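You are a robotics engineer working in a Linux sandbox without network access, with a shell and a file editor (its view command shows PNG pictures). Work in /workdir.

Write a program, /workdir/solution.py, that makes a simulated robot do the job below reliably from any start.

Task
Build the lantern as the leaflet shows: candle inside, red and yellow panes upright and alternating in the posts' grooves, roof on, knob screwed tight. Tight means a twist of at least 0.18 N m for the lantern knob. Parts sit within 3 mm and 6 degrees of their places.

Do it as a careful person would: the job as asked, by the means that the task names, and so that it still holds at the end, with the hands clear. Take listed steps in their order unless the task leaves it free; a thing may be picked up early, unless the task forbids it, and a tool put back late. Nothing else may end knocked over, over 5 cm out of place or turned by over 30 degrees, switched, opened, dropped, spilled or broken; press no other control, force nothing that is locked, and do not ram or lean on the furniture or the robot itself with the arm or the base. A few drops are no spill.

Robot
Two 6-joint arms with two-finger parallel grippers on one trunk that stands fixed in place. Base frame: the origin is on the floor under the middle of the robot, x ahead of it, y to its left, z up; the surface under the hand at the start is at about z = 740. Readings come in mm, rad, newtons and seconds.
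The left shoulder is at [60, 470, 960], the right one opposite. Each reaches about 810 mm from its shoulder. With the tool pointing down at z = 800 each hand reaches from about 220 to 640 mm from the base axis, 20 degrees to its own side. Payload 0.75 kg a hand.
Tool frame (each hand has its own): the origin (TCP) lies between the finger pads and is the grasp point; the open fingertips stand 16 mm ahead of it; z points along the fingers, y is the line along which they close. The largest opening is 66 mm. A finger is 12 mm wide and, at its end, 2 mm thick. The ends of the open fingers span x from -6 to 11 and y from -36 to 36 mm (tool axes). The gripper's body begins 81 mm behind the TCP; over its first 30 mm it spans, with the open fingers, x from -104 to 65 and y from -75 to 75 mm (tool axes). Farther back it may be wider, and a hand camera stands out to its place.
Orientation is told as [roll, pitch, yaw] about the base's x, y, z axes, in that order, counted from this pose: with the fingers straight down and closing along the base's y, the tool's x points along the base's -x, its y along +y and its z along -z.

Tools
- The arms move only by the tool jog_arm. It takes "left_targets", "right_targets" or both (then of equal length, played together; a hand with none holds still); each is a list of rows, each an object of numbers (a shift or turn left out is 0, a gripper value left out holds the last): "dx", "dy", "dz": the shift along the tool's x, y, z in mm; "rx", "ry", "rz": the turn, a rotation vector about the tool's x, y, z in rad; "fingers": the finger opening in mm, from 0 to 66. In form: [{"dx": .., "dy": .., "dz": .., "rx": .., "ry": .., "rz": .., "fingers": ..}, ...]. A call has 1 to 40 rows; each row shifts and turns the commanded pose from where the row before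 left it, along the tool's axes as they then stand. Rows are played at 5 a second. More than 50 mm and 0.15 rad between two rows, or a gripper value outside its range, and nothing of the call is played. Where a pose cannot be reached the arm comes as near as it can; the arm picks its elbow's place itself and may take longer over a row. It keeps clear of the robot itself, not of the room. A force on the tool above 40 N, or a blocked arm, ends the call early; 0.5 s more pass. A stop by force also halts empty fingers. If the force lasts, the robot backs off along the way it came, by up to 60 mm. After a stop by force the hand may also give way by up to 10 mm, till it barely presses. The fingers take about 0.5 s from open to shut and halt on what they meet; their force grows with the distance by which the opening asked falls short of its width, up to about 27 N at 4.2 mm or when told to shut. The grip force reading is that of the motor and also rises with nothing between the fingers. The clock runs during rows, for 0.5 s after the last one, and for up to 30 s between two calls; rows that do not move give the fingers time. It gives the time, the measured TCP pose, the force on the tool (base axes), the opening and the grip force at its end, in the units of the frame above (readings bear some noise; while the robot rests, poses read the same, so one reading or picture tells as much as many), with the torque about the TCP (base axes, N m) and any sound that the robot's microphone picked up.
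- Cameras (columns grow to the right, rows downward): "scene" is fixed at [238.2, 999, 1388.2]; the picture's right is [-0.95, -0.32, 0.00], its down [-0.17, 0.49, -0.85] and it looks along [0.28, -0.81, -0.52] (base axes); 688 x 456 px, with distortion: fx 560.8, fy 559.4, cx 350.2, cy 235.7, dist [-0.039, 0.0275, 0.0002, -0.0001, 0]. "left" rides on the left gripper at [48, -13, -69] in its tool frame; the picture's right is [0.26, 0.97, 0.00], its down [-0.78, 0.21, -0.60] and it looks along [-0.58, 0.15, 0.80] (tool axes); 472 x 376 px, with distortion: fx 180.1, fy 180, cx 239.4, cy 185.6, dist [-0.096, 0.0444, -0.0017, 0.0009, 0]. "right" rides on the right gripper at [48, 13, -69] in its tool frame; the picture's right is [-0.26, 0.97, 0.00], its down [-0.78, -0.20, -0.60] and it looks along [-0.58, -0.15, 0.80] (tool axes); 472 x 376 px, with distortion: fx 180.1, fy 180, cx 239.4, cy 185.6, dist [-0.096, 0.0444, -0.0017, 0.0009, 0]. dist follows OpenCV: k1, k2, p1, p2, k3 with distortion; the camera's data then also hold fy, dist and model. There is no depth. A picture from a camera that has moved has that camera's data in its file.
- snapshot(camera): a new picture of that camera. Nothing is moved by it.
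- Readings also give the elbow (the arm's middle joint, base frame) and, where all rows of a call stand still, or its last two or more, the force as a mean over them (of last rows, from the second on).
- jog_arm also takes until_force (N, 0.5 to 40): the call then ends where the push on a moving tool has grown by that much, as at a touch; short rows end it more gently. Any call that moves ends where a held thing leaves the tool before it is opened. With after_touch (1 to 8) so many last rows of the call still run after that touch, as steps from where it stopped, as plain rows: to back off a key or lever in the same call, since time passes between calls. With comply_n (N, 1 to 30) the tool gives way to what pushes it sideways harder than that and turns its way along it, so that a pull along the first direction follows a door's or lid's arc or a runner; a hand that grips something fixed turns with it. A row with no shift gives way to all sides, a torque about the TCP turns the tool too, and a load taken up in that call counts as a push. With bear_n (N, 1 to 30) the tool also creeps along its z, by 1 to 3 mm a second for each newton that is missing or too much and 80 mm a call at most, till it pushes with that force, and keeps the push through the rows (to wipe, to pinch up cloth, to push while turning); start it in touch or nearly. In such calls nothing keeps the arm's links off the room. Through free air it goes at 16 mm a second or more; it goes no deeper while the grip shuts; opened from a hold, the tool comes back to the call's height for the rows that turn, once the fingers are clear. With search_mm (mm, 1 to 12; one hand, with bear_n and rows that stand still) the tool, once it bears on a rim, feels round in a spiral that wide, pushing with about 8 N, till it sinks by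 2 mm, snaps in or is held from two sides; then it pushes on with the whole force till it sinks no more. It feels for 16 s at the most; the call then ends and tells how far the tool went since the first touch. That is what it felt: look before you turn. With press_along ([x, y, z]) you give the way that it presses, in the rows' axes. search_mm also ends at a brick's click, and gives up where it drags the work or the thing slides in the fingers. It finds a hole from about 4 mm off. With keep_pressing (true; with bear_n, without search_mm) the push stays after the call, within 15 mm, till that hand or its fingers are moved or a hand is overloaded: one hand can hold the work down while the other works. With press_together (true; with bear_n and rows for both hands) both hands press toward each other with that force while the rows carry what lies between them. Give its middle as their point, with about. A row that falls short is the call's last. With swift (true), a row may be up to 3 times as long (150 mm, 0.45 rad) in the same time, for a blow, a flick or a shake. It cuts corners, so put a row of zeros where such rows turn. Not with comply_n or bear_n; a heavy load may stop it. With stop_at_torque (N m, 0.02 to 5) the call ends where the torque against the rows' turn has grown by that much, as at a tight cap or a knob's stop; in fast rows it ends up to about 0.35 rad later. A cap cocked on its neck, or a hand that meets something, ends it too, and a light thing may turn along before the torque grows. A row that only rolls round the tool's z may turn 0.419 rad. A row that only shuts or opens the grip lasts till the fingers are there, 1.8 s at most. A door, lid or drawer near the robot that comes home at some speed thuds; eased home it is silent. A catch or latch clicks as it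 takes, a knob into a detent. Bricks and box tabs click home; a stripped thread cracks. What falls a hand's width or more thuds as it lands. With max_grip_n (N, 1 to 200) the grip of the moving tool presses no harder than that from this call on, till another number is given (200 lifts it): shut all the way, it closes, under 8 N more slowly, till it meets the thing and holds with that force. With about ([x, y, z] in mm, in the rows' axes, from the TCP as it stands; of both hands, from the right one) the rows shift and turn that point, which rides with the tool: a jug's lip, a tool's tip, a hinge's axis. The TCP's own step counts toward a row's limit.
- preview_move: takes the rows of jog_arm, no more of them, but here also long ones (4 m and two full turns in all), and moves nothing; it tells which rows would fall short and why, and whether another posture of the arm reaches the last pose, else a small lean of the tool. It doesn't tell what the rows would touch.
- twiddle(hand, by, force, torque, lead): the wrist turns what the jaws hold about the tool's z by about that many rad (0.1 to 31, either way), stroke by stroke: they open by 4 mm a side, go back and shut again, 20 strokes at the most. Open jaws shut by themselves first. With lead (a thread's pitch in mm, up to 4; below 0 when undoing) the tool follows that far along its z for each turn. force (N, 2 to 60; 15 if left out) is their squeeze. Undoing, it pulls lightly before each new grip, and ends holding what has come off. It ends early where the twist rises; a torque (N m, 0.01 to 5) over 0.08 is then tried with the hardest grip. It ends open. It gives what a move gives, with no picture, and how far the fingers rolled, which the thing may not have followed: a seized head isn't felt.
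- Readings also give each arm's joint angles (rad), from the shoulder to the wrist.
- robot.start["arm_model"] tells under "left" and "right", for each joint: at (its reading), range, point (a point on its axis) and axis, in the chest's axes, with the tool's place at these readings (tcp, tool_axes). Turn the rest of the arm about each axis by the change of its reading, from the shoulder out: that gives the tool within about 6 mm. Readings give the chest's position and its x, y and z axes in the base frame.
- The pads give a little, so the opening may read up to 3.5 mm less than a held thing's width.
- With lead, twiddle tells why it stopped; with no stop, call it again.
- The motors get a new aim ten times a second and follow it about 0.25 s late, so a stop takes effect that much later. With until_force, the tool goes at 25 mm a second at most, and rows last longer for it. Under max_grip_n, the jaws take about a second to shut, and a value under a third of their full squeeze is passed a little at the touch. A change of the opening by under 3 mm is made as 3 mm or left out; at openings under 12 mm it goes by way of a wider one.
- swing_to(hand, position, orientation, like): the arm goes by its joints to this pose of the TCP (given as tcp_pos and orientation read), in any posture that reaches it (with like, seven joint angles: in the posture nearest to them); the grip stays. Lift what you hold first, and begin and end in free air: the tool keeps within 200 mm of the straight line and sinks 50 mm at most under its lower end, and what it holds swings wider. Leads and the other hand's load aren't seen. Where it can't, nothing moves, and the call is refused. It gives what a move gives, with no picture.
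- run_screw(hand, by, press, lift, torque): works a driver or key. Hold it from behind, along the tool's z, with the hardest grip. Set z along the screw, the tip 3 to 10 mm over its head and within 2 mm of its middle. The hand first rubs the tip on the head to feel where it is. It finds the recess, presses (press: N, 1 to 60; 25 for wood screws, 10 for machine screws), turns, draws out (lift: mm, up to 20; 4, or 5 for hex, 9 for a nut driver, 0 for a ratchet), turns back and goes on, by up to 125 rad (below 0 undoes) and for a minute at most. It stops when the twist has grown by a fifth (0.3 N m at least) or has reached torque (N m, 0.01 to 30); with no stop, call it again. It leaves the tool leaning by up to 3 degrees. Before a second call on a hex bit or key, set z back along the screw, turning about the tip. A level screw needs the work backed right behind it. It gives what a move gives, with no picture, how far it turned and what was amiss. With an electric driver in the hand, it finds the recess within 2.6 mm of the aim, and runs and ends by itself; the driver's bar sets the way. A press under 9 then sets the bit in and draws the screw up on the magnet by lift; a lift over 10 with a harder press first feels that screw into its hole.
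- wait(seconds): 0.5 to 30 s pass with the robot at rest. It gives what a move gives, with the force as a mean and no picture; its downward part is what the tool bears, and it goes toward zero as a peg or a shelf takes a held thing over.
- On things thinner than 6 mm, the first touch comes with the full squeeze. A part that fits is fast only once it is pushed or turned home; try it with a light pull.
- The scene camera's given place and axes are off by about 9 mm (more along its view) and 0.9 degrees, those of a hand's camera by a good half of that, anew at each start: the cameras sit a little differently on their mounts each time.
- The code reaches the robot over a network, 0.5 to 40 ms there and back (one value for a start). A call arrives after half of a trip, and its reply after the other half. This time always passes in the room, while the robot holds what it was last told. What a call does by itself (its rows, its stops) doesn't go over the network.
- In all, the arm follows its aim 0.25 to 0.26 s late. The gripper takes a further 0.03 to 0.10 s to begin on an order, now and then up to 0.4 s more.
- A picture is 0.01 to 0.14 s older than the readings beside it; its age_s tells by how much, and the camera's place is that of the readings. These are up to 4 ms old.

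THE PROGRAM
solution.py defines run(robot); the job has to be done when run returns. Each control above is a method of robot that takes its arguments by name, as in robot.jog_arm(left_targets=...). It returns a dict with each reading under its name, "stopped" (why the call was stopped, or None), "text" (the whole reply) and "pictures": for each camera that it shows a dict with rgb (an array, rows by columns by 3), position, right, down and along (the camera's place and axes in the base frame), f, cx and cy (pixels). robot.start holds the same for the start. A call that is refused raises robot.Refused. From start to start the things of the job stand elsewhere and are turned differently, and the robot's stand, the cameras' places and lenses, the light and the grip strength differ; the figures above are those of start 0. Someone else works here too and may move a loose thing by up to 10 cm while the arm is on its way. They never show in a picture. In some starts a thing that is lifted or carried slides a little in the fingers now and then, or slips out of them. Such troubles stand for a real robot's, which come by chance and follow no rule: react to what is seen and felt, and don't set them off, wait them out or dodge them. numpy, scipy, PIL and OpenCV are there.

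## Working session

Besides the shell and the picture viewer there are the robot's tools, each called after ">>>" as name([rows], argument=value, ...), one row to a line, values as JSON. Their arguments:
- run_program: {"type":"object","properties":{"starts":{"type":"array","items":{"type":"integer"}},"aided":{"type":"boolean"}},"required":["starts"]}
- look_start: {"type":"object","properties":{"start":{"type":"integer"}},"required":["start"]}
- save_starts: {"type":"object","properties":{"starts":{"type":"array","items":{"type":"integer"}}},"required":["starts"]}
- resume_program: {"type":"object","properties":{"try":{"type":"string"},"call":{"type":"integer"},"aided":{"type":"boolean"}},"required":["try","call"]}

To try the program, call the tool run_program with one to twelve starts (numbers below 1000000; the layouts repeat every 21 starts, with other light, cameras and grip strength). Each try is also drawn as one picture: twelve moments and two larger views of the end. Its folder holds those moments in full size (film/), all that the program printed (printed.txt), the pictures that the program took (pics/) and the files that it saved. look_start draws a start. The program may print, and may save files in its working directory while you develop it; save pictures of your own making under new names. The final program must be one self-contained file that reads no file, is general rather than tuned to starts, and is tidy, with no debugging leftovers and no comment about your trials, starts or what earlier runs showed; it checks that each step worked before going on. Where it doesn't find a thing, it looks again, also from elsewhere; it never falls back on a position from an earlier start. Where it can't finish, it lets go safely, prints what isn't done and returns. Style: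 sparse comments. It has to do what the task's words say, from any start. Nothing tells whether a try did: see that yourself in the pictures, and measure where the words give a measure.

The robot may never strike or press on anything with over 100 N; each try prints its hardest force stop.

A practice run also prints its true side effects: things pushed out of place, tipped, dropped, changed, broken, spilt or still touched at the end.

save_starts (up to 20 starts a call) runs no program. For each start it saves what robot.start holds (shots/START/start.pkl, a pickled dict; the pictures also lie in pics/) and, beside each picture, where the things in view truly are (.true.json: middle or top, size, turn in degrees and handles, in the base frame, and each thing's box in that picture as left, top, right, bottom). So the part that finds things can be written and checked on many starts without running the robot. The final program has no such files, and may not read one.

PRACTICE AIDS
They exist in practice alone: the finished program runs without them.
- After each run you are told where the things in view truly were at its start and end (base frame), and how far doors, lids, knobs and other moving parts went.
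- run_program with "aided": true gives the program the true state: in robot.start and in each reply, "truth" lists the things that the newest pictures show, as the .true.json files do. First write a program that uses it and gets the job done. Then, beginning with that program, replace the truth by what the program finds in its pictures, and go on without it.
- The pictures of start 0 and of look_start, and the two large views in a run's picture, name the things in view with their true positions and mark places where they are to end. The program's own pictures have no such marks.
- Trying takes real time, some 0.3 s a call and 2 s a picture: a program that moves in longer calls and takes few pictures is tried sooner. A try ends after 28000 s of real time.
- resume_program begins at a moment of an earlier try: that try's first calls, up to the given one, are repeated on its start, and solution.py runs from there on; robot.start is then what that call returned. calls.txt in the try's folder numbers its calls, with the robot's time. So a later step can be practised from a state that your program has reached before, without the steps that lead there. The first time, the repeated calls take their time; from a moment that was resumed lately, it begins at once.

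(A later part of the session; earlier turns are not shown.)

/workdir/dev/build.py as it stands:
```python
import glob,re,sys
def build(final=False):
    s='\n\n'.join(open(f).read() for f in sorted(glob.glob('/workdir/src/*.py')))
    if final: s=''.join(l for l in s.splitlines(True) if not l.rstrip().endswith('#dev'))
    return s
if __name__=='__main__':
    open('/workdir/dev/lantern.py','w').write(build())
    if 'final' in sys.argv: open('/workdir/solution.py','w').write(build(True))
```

```bash
cd /workdir; grep -h "confirm\|Not done" runs/062_*/out.txt | tr -s ' ' | tr '\n' ';'; echo; python3 dev/stat4.py 62 | head -1; python3 dev/build.py final && python3 dev/lint.py | tail -1; cp solution.py dev/final_063.py; cp -r src tmp/src_063; python3 -c "import solution"; grep -n "#dev\|open(\|print(\|^import\|^from" solution.py; head -12 solution.py; grep -n "# " solution.py | grep -v -- "-----" | cut -c1-140
```

```text
 confirm pane 4 1.00/58 [ 0.1 -0.7 1.8]; confirm pane 5 1.00/58 [-0. 0.8 0.9]; confirm pane 3 0.91/64 [0.1 0.8 1.7]; confirm pane 0 0.84/60 [ 0. -0.1 2. ]; confirm pane 1 1.00/56 [ 0. -0.4 0.8]; confirm knob 0.82/62 [ 0.9 -1.2 -0.1]; confirm pane 4 0.95/67 [ 0. -0.8 0.6]; confirm pane 1 1.00/67 [ 0. 0.3 -0.4]; confirm pane 4 0.94/77 [ 0.1 -0.5 0.6]; confirm knob 0.80/58 [ 0.1 -0.7 1.2];
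43 first 0.83 later 0.86
long []
2:from collections import Counter
3:from contextlib import contextmanager, suppress
4:from copy import copy
5:from functools import lru_cache
6:from heapq import heappop, heappush
7:from itertools import islice, product, takewhile
9:import cv2
10:import numpy as np
11:from scipy.ndimage import map_coordinates
12:from scipy.spatial import ConvexHull
13:from scipy.spatial.distance import cdist
14:from scipy.spatial.transform import Rotation
2554:        print(f'Not done: {", ".join(job.undone())}; {trouble}.')
"""Builds the festival lantern: candle, posts, panes, roof, knob. Lengths in mm, angles in rad."""
from collections import Counter
from contextlib import contextmanager, suppress
from copy import copy
from functools import lru_cache
from heapq import heappop, heappush
from itertools import islice, product, takewhile

import cv2
import numpy as np
from scipy.ndimage import map_coordinates
from scipy.spatial import ConvexHull
176:        # Beyond a sharp edge, the planes of the faces alone would underrate a distance.
218:# Colours are relative to the white of the table; ANY stands for one that cannot be foreseen.
597:                # The points of one edge share much of their error.
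1173:                # Its flat faces keep it from twisting in the fingers.
1309:# For each shape: a colour that gives it away, and the ways in which it then rests on the table.
1604:# The characters on the panes, row by row from the top.
1610:# A pane that lies flat mirrors the lamps and looks pale.
1857:                # From far out it has to be slid, and tips less with a low grip.
1945:            # There is little room between the fingers, and little height to grip.
1991:        # The round rod turns in the fingers.
2013:                # It has to clear its rack even if it has slid in the fingers.
2129:        # The roof's hole narrows in its boss.
2163:            # A pane slides the last bit by itself, so the fingers can stay off the posts.
2187:            # It has slipped from the fingers over its seat, and may well have slid home.
2251:    # Where things go on the table
2328:    # The steps
```

>>> run_program(starts=[200,201,202,203,204,205])

```text
start 200: the program ran to its end; ended at 1182 s after 601 calls; force stops 0; side effects: none; picture: runs/063_start200/film.png
truly, at the start (base frame, mm): lantern base middle [527.0, 123.0, 840.0], turned 177.0 degrees; battery candle middle [382.0, -131.0, 775.0], turned -89.0 degrees; lantern post middle [400.0, 403.0, 811.0], turned 178.0 degrees; lantern post middle [398.0, 348.0, 811.0], turned 178.0 degrees; lantern post middle [396.0, 293.0, 811.0], turned 178.0 degrees; lantern post middle [450.0, 401.0, 811.0], turned 178.0 degrees; lantern post middle [448.0, 346.0, 811.0], turned 178.0 degrees; lantern post middle [446.0, 291.0, 811.0], turned 178.0 degrees; yellow lantern pane middle [500.0, -96.0, 802.0], turned -104.0 degrees; red lantern pane middle [478.0, -187.0, 802.0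], turned -104.0 degrees; yellow lantern pane middle [456.0, -277.0, 802.0], turned -104.0 degrees; red lantern pane middle [562.0, -112.0, 802.0], turned -104.0 degrees; yellow lantern pane middle [540.0, -202.0, 802.0], turned -104.0 degrees; red lantern pane middle [518.0, -292.0, 802.0], turned -104.0 degrees; lantern roof middle [608.0, 379.0, 768.0], turned -93.0 degrees; lantern knob middle [707.0, -224.0, 754.0], turned 29.0 degrees
truly, at the end (base frame, mm): lantern post middle [370.0, 108.0, 817.0], turned -163.0 degrees; red lantern pane middle [378.0, 144.0, 824.0], turned 77.0 degrees; lantern roof middle [438.0, 130.0, 900.0], turned -101.0 degrees; lantern knob middle [439.0, 130.0, 948.0], turned -157.0 degrees; post holder middle [423.0, 347.0, 752.0], turned -92.0 degrees

start 201: the program ran to its end; ended at 1289 s after 628 calls; force stops 0; side effects: none; picture: runs/063_start201/film.png
truly, at the start (base frame, mm): lantern base middle [635.0, 112.0, 840.0], turned -86.0 degrees; battery candle middle [690.0, -76.0, 775.0], turned 12.0 degrees; lantern post middle [411.0, 453.0, 811.0], turned -163.0 degrees; lantern post middle [427.0, 400.0, 811.0], turned -163.0 degrees; lantern post middle [443.0, 347.0, 811.0], turned -163.0 degrees; lantern post middle [459.0, 467.0, 811.0], turned -163.0 degrees; lantern post middle [475.0, 414.0, 811.0], turned -163.0 degrees; lantern post middle [491.0, 361.0, 811.0], turned -163.0 degrees; yellow lantern pane middle [426.0, -91.0, 802.0], turned -85.0 degrees; red lantern pane middle [433.0, -184.0, 802.0], turned -85.0 degrees; yellow lantern pane middle [441.0, -277.0, 802.0], turned -85.0 degrees; red lantern pane middle [490.0, -86.0, 802.0], turned -85.0 degrees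; yellow lantern pane middle [497.0, -179.0, 802.0], turned -85.0 degrees; red lantern pane middle [504.0, -272.0, 802.0], turned -85.0 degrees; lantern roof middle [677.0, 486.0, 768.0], turned -17.0 degrees; lantern knob middle [600.0, -83.0, 754.0], turned -108.0 degrees
truly, at the end (base frame, mm): lantern base middle [463.0, 189.0, 840.0], turned -41.0 degrees; lantern post middle [531.0, 212.0, 817.0], turned 19.0 degrees; lantern post middle [477.0, 260.0, 817.0], turned 79.0 degrees; lantern post middle [409.0, 236.0, 817.0], turned 138.0 degrees; yellow lantern pane middle [504.0, 236.0, 824.0], turned 139.0 degrees; red lantern pane middle [443.0, 247.0, 824.0], turned -161.0 degrees; lantern roof middle [463.0, 188.0, 900.0], turned -41.0 degrees; lantern knob middle [463.0, 189.0, 948.0], turned 114.0 degrees; post holder middle [451.0, 407.0, 752.0], turned -73.0 degrees

start 202: the program ran to its end; ended at 1113 s after 561 calls; force stops 0; side effects: none; picture: runs/063_start202/film.png
truly, at the start (base frame, mm): lantern base middle [524.0, 31.0, 840.0], turned 178.0 degrees; battery candle middle [648.0, -121.0, 775.0], turned 68.0 degrees; lantern post middle [352.0, 303.0, 811.0], turned -165.0 degrees; lantern post middle [367.0, 250.0, 811.0], turned -165.0 degrees; lantern post middle [381.0, 197.0, 811.0], turned -165.0 degrees; lantern post middle [400.0, 317.0, 811.0], turned -165.0 degrees; lantern post middle [415.0, 263.0, 811.0], turned -165.0 degrees; lantern post middle [429.0, 210.0, 811.0], turned -165.0 degrees; yellow lantern pane middle [366.0, -179.0, 802.0], turned -64.0 degrees; red lantern pane middle [407.0, -263.0, 802.0], turned -64.0 degrees; yellow lantern pane middle [447.0, -347.0, 802.0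], turned -64.0 degrees; red lantern pane middle [424.0, -152.0, 802.0], turned -64.0 degrees; yellow lantern pane middle [464.0, -236.0, 802.0], turned -64.0 degrees; red lantern pane middle [505.0, -319.0, 802.0], turned -64.0 degrees; lantern roof middle [606.0, 289.0, 768.0], turned 180.0 degrees; lantern knob middle [625.0, -295.0, 754.0], turned -94.0 degrees
truly, at the end (base frame, mm): lantern base middle [408.0, 55.0, 840.0], turned 127.0 degrees; lantern post middle [480.0, 63.0, 817.0], turned 7.0 degrees; lantern post middle [337.0, 47.0, 817.0], turned -174.0 degrees; lantern post middle [379.0, -11.0, 817.0], turned -112.0 degrees; lantern post middle [451.0, -3.0, 817.0], turned -54.0 degrees; yellow lantern pane middle [415.0, -7.0, 824.0], turned -174.0 degrees; red lantern pane middle [359.0, 18.0, 824.0], turned -53.0 degrees; red lantern pane middle [466.0, 30.0, 824.0], turned -113.0 degrees; lantern roof middle [409.0, 55.0, 900.0], turned 126.0 degrees; lantern knob middle [408.0, 55.0, 948.0], turned -167.0 degrees; post holder middle [391.0, 257.0, 752.0], turned -75.0 degrees; pane holder middle [438.0, -248.0, 751.0], turned -64.0 degrees

start 203: the program ran to its end; ended at 1151 s after 563 calls; force stops 0; side effects: none; picture: runs/063_start203/film.png
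truly, at the start (base frame, mm): lantern base middle [633.0, 238.0, 840.0], turned -119.0 degrees; battery candle middle [435.0, 282.0, 775.0], turned -15.0 degrees; lantern post middle [390.0, 462.0, 811.0], turned -177.0 degrees; lantern post middle [393.0, 407.0, 811.0], turned -177.0 degrees; lantern post middle [396.0, 352.0, 811.0], turned -177.0 degrees; lantern post middle [440.0, 465.0, 811.0], turned -177.0 degrees; lantern post middle [443.0, 410.0, 811.0], turned -177.0 degrees; lantern post middle [446.0, 355.0, 811.0], turned -177.0 degrees; yellow lantern pane middle [382.0, 28.0, 802.0], turned -93.0 degrees; red lantern pane middle [377.0, -65.0, 802.0], turned -93.0 degrees; yellow lantern pane middle [372.0, -158.0, 802.0], turned -93.0 degrees; red lantern pane middle [446.0, 25.0, 802.0], turned -93.0 degrees; yellow lantern pane middle [441.0, -68.0, 802.0], turned -93.0 degrees; red lantern pane middle [436.0, -161.0, 802.0], turned -93.0 degrees; lantern roof middle [640.0, 579.0, 768.0], turned 90.0 degrees; lantern knob middle [607.0, -119.0, 754.0], turned 20.0 degrees
truly, at the end (base frame, mm): lantern base middle [422.0, 624.0, 840.0], turned 150.0 degrees; lantern post middle [422.0, 696.0, 817.0], turned 91.0 degrees; lantern post middle [360.0, 660.0, 817.0], turned 150.0 degrees; lantern post middle [360.0, 587.0, 817.0], turned -150.0 degrees; red lantern pane middle [391.0, 678.0, 824.0], turned -150.0 degrees; yellow lantern pane middle [360.0, 624.0, 824.0], turned -90.0 degrees; lantern roof middle [422.0, 624.0, 900.0], turned 90.0 degrees; lantern knob middle [422.0, 624.0, 948.0], turned -87.0 degrees; post holder middle [418.0, 408.0, 752.0], turned -87.0 degrees; red red date dish middle [471.0, -786.0, 762.0], turned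 2.0 degrees

start 204: the program ran to its end; ended at 1077 s after 548 calls; force stops 0; side effects: none; picture: runs/063_start204/film.png
truly, at the start (base frame, mm): lantern base middle [526.0, 251.0, 840.0], turned 168.0 degrees; battery candle middle [633.0, 12.0, 775.0], turned 110.0 degrees; lantern post middle [373.0, 536.0, 811.0], turned 173.0 degrees; lantern post middle [366.0, 482.0, 811.0], turned 173.0 degrees; lantern post middle [358.0, 427.0, 811.0], turned 173.0 degrees; lantern post middle [422.0, 530.0, 811.0], turned 173.0 degrees; lantern post middle [415.0, 475.0, 811.0], turned 173.0 degrees; lantern post middle [408.0, 421.0, 811.0], turned 173.0 degrees; yellow lantern pane middle [416.0, 25.0, 802.0], turned -71.0 degrees; red lantern pane middle [447.0, -62.0, 802.0], turned -71.0 degrees; yellow lantern pane middle [478.0, -150.0, 802.0], turned -71.0 degrees; red lantern pane middle [477.0, 46.0, 802.0], turned -71.0 degrees; yellow lantern pane middle [507.0, -41.0, 802.0], turned -71.0 degrees; red lantern pane middle [538.0, -129.0, 802.0], turned -71.0 degrees; lantern roof middle [579.0, 497.0, 768.0], turned 85.0 degrees; lantern knob middle [384.0, -241.0, 754.0], turned -83.0 degrees
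truly, at the end (base frame, mm): lantern base middle [465.0, 259.0, 840.0], turned 148.0 degrees; lantern post middle [462.0, 187.0, 817.0], turned -93.0 degrees; lantern post middle [404.0, 298.0, 817.0], turned 148.0 degrees; lantern post middle [401.0, 226.0, 817.0], turned -151.0 degrees; yellow lantern pane middle [431.0, 206.0, 824.0], turned -33.0 degrees; red lantern pane middle [494.0, 204.0, 824.0], turned 28.0 degrees; red lantern pane middle [402.0, 261.0, 824.0], turned 88.0 degrees; lantern roof middle [465.0, 260.0, 900.0], turned 148.0 degrees; lantern knob middle [465.0, 259.0, 948.0], turned -137.0 degrees; post holder middle [389.0, 478.0, 752.0], turned -97.0 degrees; red red date dish middle [471.0, -786.0, 762.0], turned 2.0 degrees

start 205: the program ran to its end; ended at 1431 s after 764 calls; force stops 0; side effects: lantern roof is still touched; picture: runs/063_start205/film.png
truly, at the start (base frame, mm): lantern base middle [604.0, 153.0, 840.0], turned 168.0 degrees; battery candle middle [402.0, 84.0, 775.0], turned -174.0 degrees; lantern post middle [427.0, 510.0, 811.0], turned 166.0 degrees; lantern post middle [414.0, 456.0, 811.0], turned 166.0 degrees; lantern post middle [401.0, 403.0, 811.0], turned 166.0 degrees; lantern post middle [475.0, 498.0, 811.0], turned 166.0 degrees; lantern post middle [462.0, 445.0, 811.0], turned 166.0 degrees; lantern post middle [449.0, 391.0, 811.0], turned 166.0 degrees; yellow lantern pane middle [543.0, -83.0, 802.0], turned -110.0 degrees; red lantern pane middle [511.0, -170.0, 802.0], turned -110.0 degrees; yellow lantern pane middle [478.0, -257.0, 802.0], turned -110.0 degrees; red lantern pane middle [603.0, -105.0, 802.0], turned -110.0 degrees; yellow lantern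 pane middle [571.0, -193.0, 802.0], turned -110.0 degrees; red lantern pane middle [538.0, -280.0, 802.0], turned -110.0 degrees; lantern roof middle [656.0, 406.0, 768.0], turned 179.0 degrees; lantern knob middle [404.0, -125.0, 754.0], turned -131.0 degrees
truly, at the end (base frame, mm): lantern base middle [462.0, 221.0, 840.0], turned 90.0 degrees; battery candle middle [462.0, 222.0, 805.0], turned 38.0 degrees; lantern post middle [524.0, 186.0, 817.0], turned -30.0 degrees; lantern post middle [462.0, 293.0, 817.0], turned 90.0 degrees; lantern post middle [524.0, 257.0, 817.0], turned 32.0 degrees; lantern post middle [399.0, 257.0, 817.0], turned 150.0 degrees; lantern post middle [462.0, 150.0, 817.0], turned -91.0 degrees; yellow lantern pane middle [431.0, 168.0, 824.0], turned -30.0 degrees; red lantern pane middle [493.0, 168.0, 824.0], turned 30.0 degrees; red lantern pane middle [492.0, 275.0, 824.0], turned 150.0 degrees; yellow lantern pane middle [430.0, 276.0, 824.0], turned -150.0 degrees; lantern roof middle [329.0, 522.0, 1015.0], turned 25.0 degrees; lantern knob middle [606.0, -16.0, 760.0], turned -67.0 degrees; post holder middle [438.0, 451.0, 752.0], turned -104.0 degrees
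Not done: tightening; the fingers did not close on the knob.
```

```bash
cd /workdir; ls runs | tail -8; ls runs/063_start205 | head; cat runs/063_start205/printed.txt | tail -20; grep wait runs/063_start205/calls.txt | tail -20; wc -l src/*.py
```

```text
062_start136
062_start139
063_start200
063_start201
063_start202
063_start203
063_start204
063_start205
calls.txt
film
film.png
pics
printed.txt
solution.py
Not done: tightening; the fingers did not close on the knob.
400 787.0 s wait
444 885.6 s wait
497 994.4 s wait
611 1177.2 s wait
622 1196.2 s wait
636 1217.4 s wait
650 1238.4 s wait
661 1257.2 s wait
673 1277.0 s wait
683 1288.5 s wait
695 1301.4 s wait
704 1317.6 s wait
726 1358.1 s wait
736 1369.7 s wait
745 1385.6 s wait
   213 src/a_geom.py
    55 src/b_shapes.py
   333 src/c_vision.py
   252 src/d_arm.py
   169 src/e_space.py
   258 src/f_cell.py
   313 src/f_find.py
   138 src/f_finds.py
   185 src/g_plans.py
   286 src/h_skills.py
   365 src/i_job.py
  2567 total
```

```bash
cd /workdir; cat src/i_job.py
```

```text
# ---------------------------------------------------------------- the job

ROOF_SEAT = 132.0
KNOB_SEAT = ROOF_SEAT + ROOF_HEIGHT
THREAD = 5.5
TIGHT = .18


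def post_seat(k):
    return turn(rz(k * SIXTH)) @ tf((POST_RING, 0, DECK))


def pane_seat(k):
    return turn(rz((k + .5) * SIXTH)) @ tf((POST_RING * np.cos(SIXTH / 2), 0, DECK), rz(np.pi / 2))


SEATS = [lift(DECK), *map(post_seat, range(6)), *map(pane_seat, range(6)), lift(ROOF_SEAT)]
DONE = Plan(0, None, [])
PANE_TOOLS = np.array([[[[lift(h) @ pane_seat(k) @ flip @ hold.pose for h in (0, POST_TOP + 25)]
                         for hold in PANE_TOP_HOLDS] for flip in turns(2)] for k in range(6)])


class Job(Hands):
    site, arranged, tight = None, False, False

    def handling(self, body):
        return {self.base: BASE_HANDLING, self.roof: ROOF_HANDLING, self.candle: CANDLE_HANDLING,
                self.knob: KNOB_HANDLING}.get(body, POST_HANDLING if body in self.posts else PANE_HANDLING)

    def bring_within_reach(self):
        for body in self.held_parts():
            holder, seat = body.home
            self.mishaps[body] += 1
            if holder or body is self.base or self.mishaps[body] % 2 == 0:
                return self.let_go(body.holder)
            return self.set_down(body.holder, seat, self.handling(body).level)
        for body in (self.candle, *self.posts, *self.panes, self.knob):
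            if body.holder is None and body.tumbled:
                return self.drag(body)
        raise Trouble('a part is out of reach')

    def shift(self, plan):
        if plan is None:
            return self.bring_within_reach()
        self.set_down(self.fetch(plan), plan.target, plan.body is self.base)

    def fit(self, plan, entry):
        if plan is None:
            return self.bring_within_reach()
        seat = inv(self.base.pose()) @ plan.target
        self.insert(self.fetch(plan), seat, entry)

    # Where things go on the table

    def site_cost(self, T):
        """How hard the left arm finds the work on a base that stands at T."""
        cost = strain(self.left.solve(T @ PANE_TOOLS.reshape(-1, 4, 4))).reshape(PANE_TOOLS.shape[:4]).max(3)
        cost = (cost + [hold.cost for hold in PANE_TOP_HOLDS]).min((1, 2))
        return cost.max() + cost.mean()

    def sites(self):
        """Free places for the base within easy reach of the left arm, as (cost, pose)."""
        (x0, y0), (x1, y1) = self.span
        S = grid(np.arange(x0 + 52, x1 - 100, 10), np.arange(y0 + 100, y1 + 58, 10), circle(6) / 6)
        S = S[(self.reach(self.left, S) < 560) & (self.reach(self.left, S) > 300)]
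        corners = ring(100, 6)
        rim = np.linspace(corners, np.roll(corners, 1, 0), 5, endpoint=False).reshape(-1, 2) @ [1, 1j]
        rims = (S[:, :2] @ [1, 1j])[:, None] + rim * np.exp(1j * S[:, 2:])
        small = [b for b in (self.candle, self.knob) if b.holder is None]
        room = self.floor_gaps(np.stack([rims.real, rims.imag], -1), [self.base, *small]).min(1)
        room = np.minimum(room, self.floor_gaps(S[:, :2], [self.base, *small]))
        cost = ((np.maximum(36 - room, 0) / 16) ** 2 + norm(S[:, :2] - self.base.pose()[:2, 3]) / 150
                + np.maximum(x0 + 80 - S[:, 0], 0) / 30 + np.maximum(S[:, 1] + 60 - y1, 0) / 60
                + sum(2.5 * (norm(S[:, :2] - b.middle()[:2]) < 135) for b in small))
        chosen = []
        for cost, k in sorted((cost[k] + self.site_cost(flat(*S[k])), k) for k in np.flatnonzero(room > 11)):
            if cost < np.inf and len(chosen) < 16 and all(norm(S[k, :2] - T[:2, 3]) > 25 for _, T in chosen):
                chosen.append((cost, flat(*S[k])))
        return chosen

    def spots(self, body):
        """Free places for a thing that is in the way, better the more room they have."""
        (x0, y0), (x1, y1) = self.span
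        size = 100 if body is self.base else 22
        S = grid(np.arange(x0 + size * .6 + 15, x1 - size, 30), np.arange(y0 + size, y1 - size, 30))
        room = self.floor_gaps(S, [body]) - size
        if body is not self.base:
            room = np.minimum(room, norm(S - (self.base.pose() if self.site is None else self.site)[:2, 3]) - 100 - size)
        reach = self.reach(self.left, S) if body is self.base else np.minimum(*(self.reach(a, S) for a in self.arms))
        cost = ((np.maximum((40 if body is self.base else 100) - room, 0) / 45) ** 2 + np.maximum(reach - 500, 0) / 45
                + np.maximum(380 - reach, 0) / 45 + norm(S - body.middle()[:2]) / 400)
        chosen = []
        for k in np.argsort(cost):
            if room[k] > 20 and len(chosen) < 12 and all(norm(S[k] - xy) > 50 for _, xy in chosen):
                chosen.append((cost[k], S[k]))
        return chosen

    def set_aside(self, body, onward=None, limit=np.inf):
        """A plan to move a thing to a free spot, if given one from which onward() finds a plan within the limit."""
        options, handling = [], self.handling(body)
        for cost, xy in self.spots(body):
            targets = [flat(*xy, 0) @ handling.spins]
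            if body is self.knob:
                targets += [flat(*xy, yaw) @ lying(KNOB) @ handling.spins for yaw in circle(8)]
            options += [(cost, group) for group in targets]
        best = None
        for _ in range(14):
            if not options:
                break
            targets = np.concatenate([group for _, group in options])
            plan = self.choose([body], handling, targets, costs=np.repeat([c for c, _ in options], len(handling.spins)))
            if plan is None or plan.cost + 3 > limit or onward is None:
                return best if onward else plan
            with self.supposing({body: (None, plan.target)}):
                rest = onward()
            if rest and plan.cost + rest.cost < limit:
                best, limit = plan, plan.cost + rest.cost - 1
            options = [(c, group) for c, group in options if np.abs(group - plan.target).max((1, 2)).min() > 1e-6]
        return best

    def mount(self, body, plan_for, entry):
        """Fits a thing, or first moves it to where that is easier."""
        plan = plan_for()
        detour = self.set_aside(body, plan_for, plan.cost - 1 if plan else np.inf) if (
            plan is None or plan.cost > 11) else None
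        if detour:
            return self.shift(detour)
        self.fit(plan, entry)

    # The steps

    def graspable(self, body, site=None, built=False):
        """Whether a hand can get at the candle or the knob, with the bare base or the lantern at a site."""
        places = {}
        if site is not None:
            margin = unit(body.middle() - site[:3, 3]) * [1, 1, 0] * (20 if built else 5)
            places[self.base] = None, tf(margin) @ site
        if built:
            places.update({part: (self.base, seat) for part, seat in zip([self.candle, *self.posts, *self.panes, self.roof], SEATS)})
        with self.supposing(places):
            return any(plan for arm in self.arms
                       for plan in self.first_grasps(Space(self, arm, alone=True), body, self.handling(body)))

    def hindered(self, body, site):
        moving = norm(site - self.base.pose()).max() > 0
        return (moving and norm(body.middle()[:2] - site[:2, 3]) < 135
                or not self.graspable(body, site, built=body is self.knob))

    def arrange(self):
        """Moves one thing so that the base comes within easy reach and the lantern will not bar a hand's way."""
        here, best = self.base.pose(), (np.inf,)
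        small = {body: self.graspable(body) for body in (self.candle, self.knob) if body.holder is None}
        for cost, site in sorted([(self.site_cost(here) - (1.5 if self.site is None else 6), here), *self.sites()], key=first):
            if cost < best[0]:
                hindered = [body for body in small if self.hindered(body, site)]
                cost += sum(2.5 if small[body] else 4 if self.graspable(body, site) else 30 for body in hindered)
                best = min(best, (cost, site, hindered), key=first)
        if best[0] == np.inf:
            raise Trouble('there is no room for the base within reach')
        cost, self.site, hindered = best
        print('site', self.site[:2, 3].round(), f'cost {cost:.1f} now {self.site_cost(here):.1f}', [b.name for b in hindered])  #dev
        for body in hindered:
            if small[body]:
                return self.shift(self.set_aside(body, lambda: None if self.hindered(body, self.site) else DONE))
        for body in hindered:
            if not self.graspable(body, self.site):
                return self.shift(self.set_aside(self.base, lambda: DONE if self.graspable(body) else None))
        if self.site is not here:
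            return self.shift(self.choose([self.base], BASE_HANDLING, self.site @ turns(6)) or self.set_aside(self.base))
        self.arranged = True

    def candle_plan(self):
        return self.choose([self.candle], CANDLE_HANDLING, self.base.pose() @ lift(DECK) @ turns(48), ROD_TOP - DECK)

    def mount_candle(self):
        self.mount(self.candle, self.candle_plan, ROD_TOP - DECK)

    def loose(self, parts):
        return [part for part in parts if part.holder is not self.base]

    def due(self, parts):
        """The parts to choose from: one that is in a hand comes first, then those that have strayed."""
        return ([p for p in parts if p.holder in self.arms] or [p for p in parts if p.holder is None and self.graspable(p)]
                or self.loose(parts))

    def free_seats(self, parts, seat):
        taken = [p.seat[:3, 3] for p in parts if p.holder is self.base]
        return [k for k in range(6) if all(norm(seat(k)[:3, 3] - p) > 20 for p in taken)]

    def mount_post(self):
        seats = sorted((self.base.pose() @ post_seat(k) for k in self.free_seats(self.posts, post_seat)),
                       key=lambda T: -self.reach(self.left, T[:3, 3]))
        plan = self.choose(self.due(self.posts), POST_HANDLING, seats, TENON, 5 * np.arange(len(seats)))
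        if plan and plan.body.tumbled:
            return self.find_front(self.fetch(plan))
        self.fit(plan, TENON)

    def pane_plan(self, shape, parity):
        seats = [self.base.pose() @ pane_seat(k) @ flip for k in self.free_seats(self.panes, pane_seat)
                 if k % 2 == parity for flip in turns(2)]
        return self.choose([p for p in self.due(self.panes) if p.shape is shape], PANE_HANDLING, seats, POST_TOP)

    def mount_pane(self):
        self.fit(cheapest([self.pane_plan(PANES[RED], 0), self.pane_plan(PANES[YELLOW], 1)]), POST_TOP)

    def mount_roof(self):
        seats = self.base.pose() @ lift(ROOF_SEAT) @ turns(6)
        self.fit(self.choose([self.roof], ROOF_HANDLING, seats, 66), ROD_TOP - ROOF_SEAT - 6)

    def knob_plan(self):
        return self.choose([self.knob], KNOB_HANDLING, self.base.pose() @ lift(KNOB_SEAT + THREAD) @ turns(12), 10)

    def mount_knob(self):
        self.mount(self.knob, self.knob_plan, ROD_TOP - KNOB_SEAT - THREAD)

    def grip_knob(self, arm, roll):
        """Takes the knob on the rod anew with the wrist at a roll; returns the torque of the wrist's own friction."""
        knob, hold = self.knob, KNOB_HANDLING.holds[0]
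        self.moved(arm, arm.roll(roll - .12 - arm.q[5], .41) or arm.roll(.12, .05))
        friction = arm.torque()
        knob.put(self.base, lift(knob.local()[2, 3]), [.1, .1, 1.5, .003, .003, 0])
        self.sight(arm, knob)
        G = knob.pose() @ turn(rz(yaw_of(inv(knob.pose()) @ arm.pose() @ inv(hold.pose)))) @ hold.pose
        if norm(twist(arm.pose(), G)[:3]) > 4:
            self.move(arm, G, step=9)
        arm.settle(G, PINCH, 1.2, 3, 1.2)
        arm.grip(0)
        if not hold.fits(arm.opening):
            raise Trouble('the fingers did not close on the knob')
        self.move(arm, lift(-2.5) @ arm.pose(), learn=0)
        return friction

    def tighten(self):
        hold = KNOB_HANDLING.holds[0]
        ways = taking(self.knob.pose() @ turns(24) @ hold.pose)
        options = [(cost + norm(twist(arm.pose(), ways[k, 2])) / 100, arm, ways[k, 2]) for arm in self.arms
                   for cost, k in Space(self, arm, alone=True).ranked(ways, 40)]
        if not options:
            raise Trouble('the knob is out of reach')
        _, arm, G = min(options, key=first)
        self.park(self.other(arm))
        if norm(twist(arm.pose(), G)[:3]) > 45:
            self.go(arm, G @ lift(-35), 42)
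        snug, frictions, heights = False, [], []
        for _ in range(14):
            arm.grip(42)
            frictions.append(self.grip_knob(arm, 0 if snug else -2.65))
            heights.append(self.knob.local()[2, 3] - KNOB_SEAT)
            print(f'   knob h={heights[-1]:.1f} friction={frictions[-1]} snug={snug} t={arm.reply["time"]:.0f}')  #dev
            run_down = heights[-1] < max(.6 * THREAD, max(heights) - .6 * THREAD)
            if snug and run_down and self.nip_up(arm) - np.median(frictions) > TIGHT + .02:
                self.tight = True
                return self.withdraw(arm, 45)
            snug = arm.roll(2.7 - arm.q[5], .2, stop_at_torque=.12) is not None
        raise Trouble('the knob does not come tight')

    def nip_up(self, arm):
        """Turns on until the fingers have slid over a few ridges of the knob; returns the torque that they reached."""
        torques = []
        for _ in range(20):
            self.moved(arm, arm.roll(.04, .02))
            torques.append(arm.torque())
        print('   torques', np.round(torques, 2), arm.reply[arm.name + '_grip_force'])  #dev
        return np.mean(sorted(torques)[-3:])

    def undone(self):
        groups = {'candle': [self.candle], 'posts': self.posts, 'panes': self.panes, 'roof': [self.roof], 'knob': [self.knob]}
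        return [name for name, parts in groups.items() if self.loose(parts)] + ['tightening'] * (not self.tight)

    def held_parts(self):
        return [body for body in self.bodies if body.holder in self.arms]

    def next_step(self):
        if any(self.mishaps[body.grasp] > (3 if body in self.posts + self.panes else 1) for body in self.held_parts()):
            return self.bring_within_reach
        if not self.arranged and self.loose(self.panes) and self.held_parts() in ([], [self.base]):
            return self.arrange
        return {'candle': self.mount_candle, 'posts': self.mount_post, 'panes': self.mount_pane, 'roof': self.mount_roof,
                'knob': self.mount_knob, 'tightening': self.tighten}[self.undone()[0]]

    def recover(self):
        """Frees the empty hands, and finds what has slipped from them or been moved."""
        reply = self.robot.wait(seconds=1)
        for arm in self.arms:
            arm.read(reply)
            body = self.held(arm)
            if body and not body.grasp.hold.fits(arm.opening):
                holder, seat = body.home
                fell_back = holder is not None and norm((holder.pose() @ seat - body.pose())[:3, 3]) < NEAR_HOME
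                body.put(*(body.home if fell_back else (None, tf((*body.middle()[:2], TABLE_Z)))))
                body.missing = True
            elif body:
                body.missing = False
                self.note_hold(body)
        for arm in self.arms:
            if self.held(arm) is None and Route(Space(self, arm), arm.opening, ()).room(arm.q) < 8:
                self.withdraw(arm, 45)
        for body in self.bodies:
            if body.missing:
                if not (body.holder and self.confirm(body)):
                    self.hunt(body)
                self.stand_back()

    def hunt(self, body):
        """Looks for a thing all over the table. If it is not there, its seat is looked at again next time."""
        holder, seat = body.holder, body.seat
        self.arranged, body.tumbled = False, True
        try:
            (self.find_fallen if body in self.posts + self.panes else self.find)(body)
        except Trouble:
            if holder:
                body.put(holder, seat)
                body.tumbled = False
            raise

    def let_go(self, arm):
        """Puts whatever the hand holds down on the table as it is."""
        body, space = self.held(arm), Space(self, arm, alone=True)
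        X, level = self.bulk(body, np.eye(4)), self.handling(body).level
        shifts = [xy - X.mean(0)[:2] for _, xy in self.spots(body) if not level]
        for shift in shifts + sorted(grid(*[np.arange(-300, 301, 15)] * 2), key=norm):
            drop = tf((*shift, TABLE_Z + 1 - X[:, 2].min()))
            G, middle = drop @ arm.pose(), apply(drop, X.mean(0))
            on_table = self.within_bounds(middle) and self.brink(middle) < .4
            if (on_table and strain(arm.solve(G)) < np.inf and space.room(G, hand_balls(arm.opening)) > 0
                    and self.floor_gaps(X[:, :2] + shift, []).min() > 5):
                self.go(arm, lift(30) @ G, level=level)
                self.move(arm, lift(-9 * arm.laden) @ G, step=6, learn=0)
                body.put(None, G @ body.local())
                self.doubt(body, 3)
                return self.withdraw(arm)
        raise Trouble(f'there is no place to put the {body.name} down')

    def build(self):
        failures, sound = Counter(), True
        while self.undone():
            try:
                if not sound:
                    self.recover()
                latest, self.plan, sound = self.plan and self.plan.body, None, True
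                self.watch(latest)
                self.next_step()()
            except (*SETBACKS, self.robot.Refused) as trouble:
                tb(self, trouble)  #dev
                stage, sound = sum(body.holder is self.base for body in self.bodies), False
                failures[stage] += 1
                if failures[stage] > (12 if stage else 20) or failures.total() > 55:
                    raise
                self.mishaps.update(body.grasp for body in self.held_parts())
                for grasp in self.plan.grasps if self.plan and self.plan.body.holder is not self.base else ():
                    self.mishaps[grasp.arm, grasp.hold] += 1.5


def run(robot):
    job = Job(robot)
    try:
        job.survey()
        job.build()
    except (*SETBACKS, robot.Refused) as trouble:
        print(f'Not done: {", ".join(job.undone())}; {trouble}.')
    for arm in job.arms:
        with suppress(*SETBACKS, robot.Refused):
            if job.held(arm):
                job.let_go(arm)
    job.stand_back()
```

```bash
cd /workdir; cat src/h_skills.py
```

```text
# ---------------------------------------------------------------- taking and placing

SEARCH = np.array([(0, 0), (0, 0), (0, 1.5), (0, -1.5), (1.5, 0), (-1.5, 0), (0, 0)])
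NEAR_HOME = 55
DISPLAYS = grid(*[np.arange(-250, 251, 50)] * 2, (-100, -50, 0, 60), *[(0, -.6, .6)] * 2, (0, -.7, .7, -1.4, 1.4))


class Hands(Planner):
    plan = None

    def take(self, body, grasp):
        arm, hold = grasp.arm, grasp.hold

        def back(distance):
            return body.pose() @ grasp.spin @ hold.pose @ lift(-distance)

        self.go(arm, back(50), hold.opening)
        self.sight(arm, body.root())
        self.move(arm, back(24))
        self.sight(arm, body.root())
        if hold.width > 55:
            # There is little room between the fingers, and little height to grip.
            self.move(arm, back(9), step=6)
            self.sight(arm, body)
            arm.settle(back(7), PINCH, .7)
            self.move(arm, back(-2.5), step=4, learn=0)
        else:
            self.move(arm, back(0), step=9)
            arm.settle(back(0), PINCH, 1.2)
        st(arm, 'at ' + body.name, back(0))  #dev
        arm.grip(0)
        st(arm, 'shut', back(0))  #dev
        if not hold.fits(arm.opening):
            raise Trouble(f'the fingers did not close on the {body.name}') if body.holder in self.arms else Lost(body)
        if body.holder not in self.arms:
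            body.home = body.holder, body.seat
        off = inv(back(0) @ tf(PINCH)) @ arm.pose() @ tf(PINCH)
        off = tf(off[:3, 3] * [1, 0, 1], ry(rv(off[:3, :3])[1]))
        body.put(arm, inv(hold.pose @ tf(PINCH) @ off @ tf(-PINCH)))
        body.grasp, body.shape = Grasp(arm, hold, np.eye(4)), CANDLE if body is self.candle else body.shape
        self.doubt(body)

    def way_out(self, body):
        """How far a thing has to be lifted straight up."""
        X = apply(inv(self.base.pose()) @ body.pose(), body.shape.corners)
        off_centre = norm(X.mean(0)[:2])
        top = ROD_TOP if off_centre < 8 else DECK + POST_TOP if off_centre < POST_RING and body in self.panes else 0
        return max(25, top + 15 - X[:, 2].min())

    def way_in(self, arm):
        """The nearest pose to which the gripped base can slide, and at which the arm has the strength to lift it."""
        here, grip, space = self.base.pose(), inv(self.base.local()), Space(self, arm)
        slides = grid(*[np.arange(-150, 151, 10)] * 2, (-.5, -.25, 0, .25, .5))
        ends = np.array([tf((x, y, 0)) @ here @ turn(rz(spin)) for x, y, spin in slides])
        costs = arm.overreach(ends @ grip) + norm(slides * [1, 1, 100]) / 8 + 2 * strain(arm.solve(ends @ grip))
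        for k in takewhile(lambda k: slides[k].any(), np.argsort(costs)):
            way = np.array([between(here, ends[k], share) for share in np.linspace(0, 1, 7)])
            gaps = self.floor_gaps(np.array([apply(T, BASE.points)[:, :2] for T in way]), [self.base]).min(1)
            free = ends[k, 0, 3] > self.span[0, 0] + 45 and space.room(ends[k] @ grip, HAND_BALLS) > -5
            if free and gaps.min() >= min(gaps[0], 14) and strain(arm.solve(way @ grip)).max() < np.inf:
                print('site skim', arm.overreach(arm.pose()).round(), arm.overreach(ends[k] @ grip).round(), slides[k], grip[2, 3].round())  #dev
                return ends[k]
        return None

    def draw_in(self, arm):
        base, end = self.base, self.way_in(arm)
        if end is None:
            return
        spin = yaw_of(inv(base.pose()) @ end)
        self.moved(arm, arm.move([end @ inv(base.local())], 8, learn=0))
        # The round rod turns in the fingers.
        base.put(arm, base.local() @ turn(rz(-.7 * spin)), [0, 0, 0, 0, 0, .12])
        self.sight(arm, base, scale=2)
        print('   slid', (self.belief['base'] * [1, 1, 1, 57, 57, 57]).round(1), base.fit)  #dev
        self.note_hold(base)

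    def note_hold(self, body):
        """Lets later plans reckon with how a thing really sits in the fingers."""
        body.grasp.hold = copy(body.grasp.hold)
        body.grasp.hold.pose = inv(body.local())

    def fetch(self, plan):
        """Picks a thing up and passes it on until the last hand of the plan has it."""
        body, arm, self.plan = plan.body, plan.grasps[0].arm, plan
        print('fetch', body.name, f'{plan.cost:.1f}', '>'.join(f'{g.arm.name[0]}{g.hold.tilt}' for g in plan.grasps), plan.target[:3, 3].round())  #dev
        if len(plan.grasps) == 1:
            self.park(self.other(arm))
        if body.holder is not arm:
            height = 25 if body is self.base else self.way_out(body)
            self.take(body, plan.grasps[0])
            if body is self.base:
                self.draw_in(arm)
            self.move(arm, lift(height) @ arm.pose(), step=8, learn=0)
            if body in self.posts + self.panes and within_limits(arm.solve(lift(20) @ arm.pose())):
                # It has to clear its rack even if it has slid in the fingers.
                self.move(arm, lift(20) @ arm.pose(), step=8, learn=0)
        for grasp in plan.grasps[1:]:
            self.go(arm, grasp.meeting @ inv(body.local()))
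            self.sight(arm, body)
            self.take(body, grasp)
            self.withdraw(arm, 55)
            arm = grasp.arm
        return arm

    def withdraw(self, arm, distance=35):
        arm.grip(min(arm.opening + 14, 66))
        for T in (arm.pose() @ lift(-distance), lift(distance) @ arm.pose(), arm.pose() @ lift(-20)):
            with suppress(Trouble):
                return self.move(arm, T, step=12)

    def set_down(self, arm, T, level=False):
        body = self.held(arm)
        self.go(arm, lift(30) @ T @ inv(body.local()), level=level)
        self.sight(arm, body)
        self.move(arm, lift(-9 if arm.laden else -1) @ T @ inv(body.local()), step=5, learn=0)
        body.put(None, T)
        self.doubt(body, 2)
        self.withdraw(arm)
        self.sight(arm, body)

    def drag(self, body):
        """Presses the fingertips on a fallen part and slides it toward a place where a hand can take it."""
        X, middle, options, ways, costs = apply(body.pose(), body.shape.points), body.middle(), [], [], []
        top = middle + UP * (200 - cast([(body.shape, body.pose())], middle + 200 * UP, -UP[None])[0][0])
        touches = [[leaning(top + 2.5 * UP, heading, tilt * share) @ tf(-TIP) for share in (1, ease)]
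                   for heading, tilt, ease in grid(circle(24), np.radians([0, -20, 20, -35, 40, -48, 48, 55]), (1, .7))]
        for way, length in product(ring(1, 12), (50, 100, 150)):
            path = X[:, :2] + np.linspace(0, length, 8)[:, None, None] * way
            gaps = self.floor_gaps(path, [body]).min(1)
            if gaps[1:].min() > min(gaps[0], 4) and (path[-1].min(0) > self.span[0] - 10).all():
                reach = min(self.reach(arm, middle[:2] + length * way) for arm in self.arms)
                for G, E in touches:
                    E = tf((*length * way, 0)) @ E
                    ways.append([lift(35) @ G, G, E, lift(35) @ E])
                    costs.append(max(reach - 500, 0) / 8 + max(60 - gaps[-1], 0) / 8 + length / 100)
        for arm in self.arms if ways else ():
            ranked = Space(self, arm, [body], alone=True).ranked(np.array(ways), 0, np.array(costs))
            options += [(cost, arm, ways[k]) for cost, k in islice(ranked, 1)]
        if not options:
            raise Trouble(f'the {body.name} lies out of reach')
        _, arm, (before, start, end, after) = min(options, key=first)
        print('drag', body.name, arm.name, start[:3, 3].round(), end[:3, 3].round(), np.degrees(lean_of(start)).round())  #dev
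        self.park(self.other(arm))
        self.go(arm, before, 40)
        self.sight(arm, body)
        start, end = (tf(body.middle() - middle - 8 * UP) @ G for G in (start, end))
        arm.grip(0)
        self.move(arm, start, step=6, learn=0)
        self.moved(arm, arm.move([end], 6, learn=0, bear_n=5, press_along=(-arm.pose()[2, :3]).tolist()))
        self.move(arm, after, step=9)
        body.put(None, tf(end[:3, 3] - start[:3, 3]) @ body.pose())
        raise Lost(body)

    def display(self, arm, G):
        """A tool pose close to G at which the hand's camera and the scene camera both see the held thing well."""
        body, space, best = self.held(arm), Space(self, arm), (np.inf, G)
        scene, load = self.scene_without(body) + [(STAND, np.eye(4))], self.bulk(body, arm.pose())
        around = apply(body.local(), body.shape.corners[:, None] + grid(*[(-9, 9)] * 3)).reshape(-1, 3)
        poses = np.tile(G, (len(DISPLAYS), 1, 1))
        poses[:, :3, :3] = Rotation.from_rotvec(DISPLAYS[:, 3:]).as_matrix() @ G[:3, :3]
        poses[:, :3, 3] += DISPLAYS[:, :3]
        places, postures = poses[:, :3, 3], arm.solve(poses)
        X = around[::len(around) // 50 | 1] @ poses[:, :3, :3].swapaxes(1, 2) + places[:, None]
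        eyes, far = (poses @ arm.camera.mount)[:, None, :3, 3], self.overview.T[:3, 3]
        edge_on = np.maximum(.6 - np.abs((unit(places - far) * poses[:, :3, 1]).sum(1)), 0)
        costs = (norm(DISPLAYS / [250, 250, 250, 1.5, 1.5, 2]) + .6 * self.brink(places) + np.where(strain(postures) < 4, 0, np.inf)
                 + .5 * sum(norm(places - place) < 75 for place in body.shown_at)
                 + 1.5 * (2 - self.over_table(eyes, X).mean(1) - self.over_table(far, X).mean(1))
                 + (4 * edge_on if body in self.panes else DISPLAYS[:, 3:].any(1)))
        for k in takewhile(lambda k: costs[k] < best[0], np.argsort(costs)[:3000]):
            B = arm.balls(postures[k], poses[k], arm.opening, load)
            cost = costs[k] + 5 * max(.8 - self.overview.sees_past(np.vstack([B[B[:, 3] > 0], space.other]), X[k]).mean(), 0)
            if cost < best[0] and space.gaps(B).min() > 15:
                for weight, eye in ((6, eyes[k, 0]), (2, far)):
                    cost += weight * (cast(scene, eye, X[k] - eye)[0] < 1e8).mean()
                best = min(best, (cost, poses[k]), key=first)
        body.shown_at.append(best[1][:3, 3])
        print('    shown', body.name, (best[1] - G)[:3, 3].round(), rv((best[1] @ inv(G))[:3, :3]).round(1), round(best[0], 1))  #dev
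        return best[1]

    def inspect(self, arm, G):
        """Measures how the held thing sits in the fingers."""
        body = self.held(arm)
        for _ in range(3):
            self.go(arm, self.display(arm, G))
            views = self.sight(arm, body, scale=min(len(body.shown_at), 2), aside=True)
            if self.bears_out(views[0], body, .7) and self.bears_out(views[1], body, .5):
                break
        return views

    def find_front(self, arm):
        """Shows a post that has tumbled to the cameras from all sides, to tell which of its faces is the gold one."""
        post, gold = self.held(arm), np.zeros(6)
        headings = [leaning((400, arm.side * 200, 1050), heading, 0) for heading in arm.side * np.array([0, -2, 1.6, -1])]
        for G in headings:
            gold += gold_faces(self.inspect(arm, G), post)
            print('    gold', gold.round(2))  #dev
            if np.diff(np.sort(gold))[-1] > .35 and gold.max() > .15:
                break
        post.put(arm, post.local() @ turns(6)[gold.argmax()])
        self.doubt(post)
        post.grasp.hold = min(POST_HANDLING.holds, key=lambda hold: norm(rv((post.local() @ hold.pose)[:3, :3])))
        post.tumbled = False

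    def offset(self, body, seat):
        """Where the end of a part that goes in first is from its place in a seat."""
        tip = np.array([0, 0, -TENON if body in self.posts else 0])
        return apply(inv(self.base.pose() @ seat) @ body.pose(), tip) - tip

    def push_home(self, arm, seat, entry):
        """Lowers the held part into its seat in the base; it begins to engage at the height entry."""
        body = self.held(arm)
        slender = body in self.posts + self.panes
        # The roof's hole narrows in its boss.
        stages = (entry - 6, entry - 12, *(23, 12) * (body is self.roof), *[entry - 26] * (body in self.panes))

        def tool(height, shift=(0, 0)):
            return self.base.pose() @ seat @ tf((*shift, height)) @ inv(body.local())

        def sinks(height, shift):
            for more in (0, 4, 8):
                self.move(arm, tool(height - more, shift), step=2.5, learn=0)
                if body is self.knob and self.offset(body, seat)[2] > height + 3:
                    for angle in np.copysign(1.5, arm.q[5]) * np.array([-1, 1]):
                        self.moved(arm, arm.roll(angle, .2))
                sp(self, body, seat, 'tried')  #dev
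                *aside, lag = self.offset(body, seat) - [*shift, height]
                if lag < 3 or norm(aside) > 4 or arm.push() > 6.5:
                    break
            return lag < 3 and norm(aside) < 4 and not (body in self.panes and arm.push() > 6.5)

        for misses, shift in enumerate(SEARCH * (2 if self.mishaps[body.grasp] and not slender else 1)):
            if slender:
                self.inspect(arm, tool(entry + 20))
                sp(self, body, seat, 'inspected')  #dev
            self.go(arm, tool(entry + 20), level=body is self.roof)
            for attempt in range(5):
                self.sight(arm, self.base, *[body] * (not slender), scale=.1 if attempt else 1,
                           without=slender and body, aside=body is self.roof or misses > 0 and not slender)
                self.move(arm, *[tool(entry + 18, shift)] * (attempt > 0), tool(entry + 6, shift), step=6, learn=.6)
                sp(self, body, seat, f'over {shift}')  #dev
                if norm(self.offset(body, seat)[:2] - shift) < 1.3:
                    break
            if all(sinks(height, shift) for height in stages if height > 0):
                break
            self.move(arm, tool(entry + 20, shift), step=6, learn=0)
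        else:
            raise Trouble(f'the {body.name} does not go in')
        goals = ((-3, 3), (-8, 5.5))
        if body in self.panes:
            # A pane slides the last bit by itself, so the fingers can stay off the posts.
            space = Space(self, arm)
            height = next((h for h in range(3, 21, 3) if space.room(tool(h), hand_balls(arm.opening + 14)) > 3.5), 21)
            goals = ((height, 28),)
        for height, enough in goals:
            self.move(arm, tool(height), step=9, learn=0)
            sp(self, body, seat, 'home')  #dev
            *aside, height = self.offset(body, seat)
            if height < enough and norm(aside) < 7:
                return
        raise Trouble(f'the {body.name} sticks')

    def insert(self, arm, seat, entry):
        body = self.held(arm)
        try:
            self.push_home(arm, seat, entry)
        except Trouble:
            *aside, height = self.offset(body, seat)
            if body.missing and norm([*aside, height]) < NEAR_HOME:
                body.home = self.base, seat
            if norm(aside) > 8 or height > entry + 5:
                raise
            if not body.missing:
                self.move(arm, lift(entry + 15 - height) @ arm.pose(), step=6, learn=0)
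                raise
            # It has slipped from the fingers over its seat, and may well have slid home.
            body.missing = False
        body.put(self.base, seat, SEATED * 8)
        body.leans = []
        self.withdraw(arm)
        views = self.sight(arm, body)
        print('   seated', body.name, self.offset(body, seat).round(1), f'{body.fit:.2f}/{body.points}')  #dev
        askew = body.seen() and not self.in_seat(body, seat) and body is not self.knob
        if askew or body in self.panes and (not body.seen() or self.wedged(body, views)):
            raise Lost(body)
        body.put(self.base, seat, SEATED)
```

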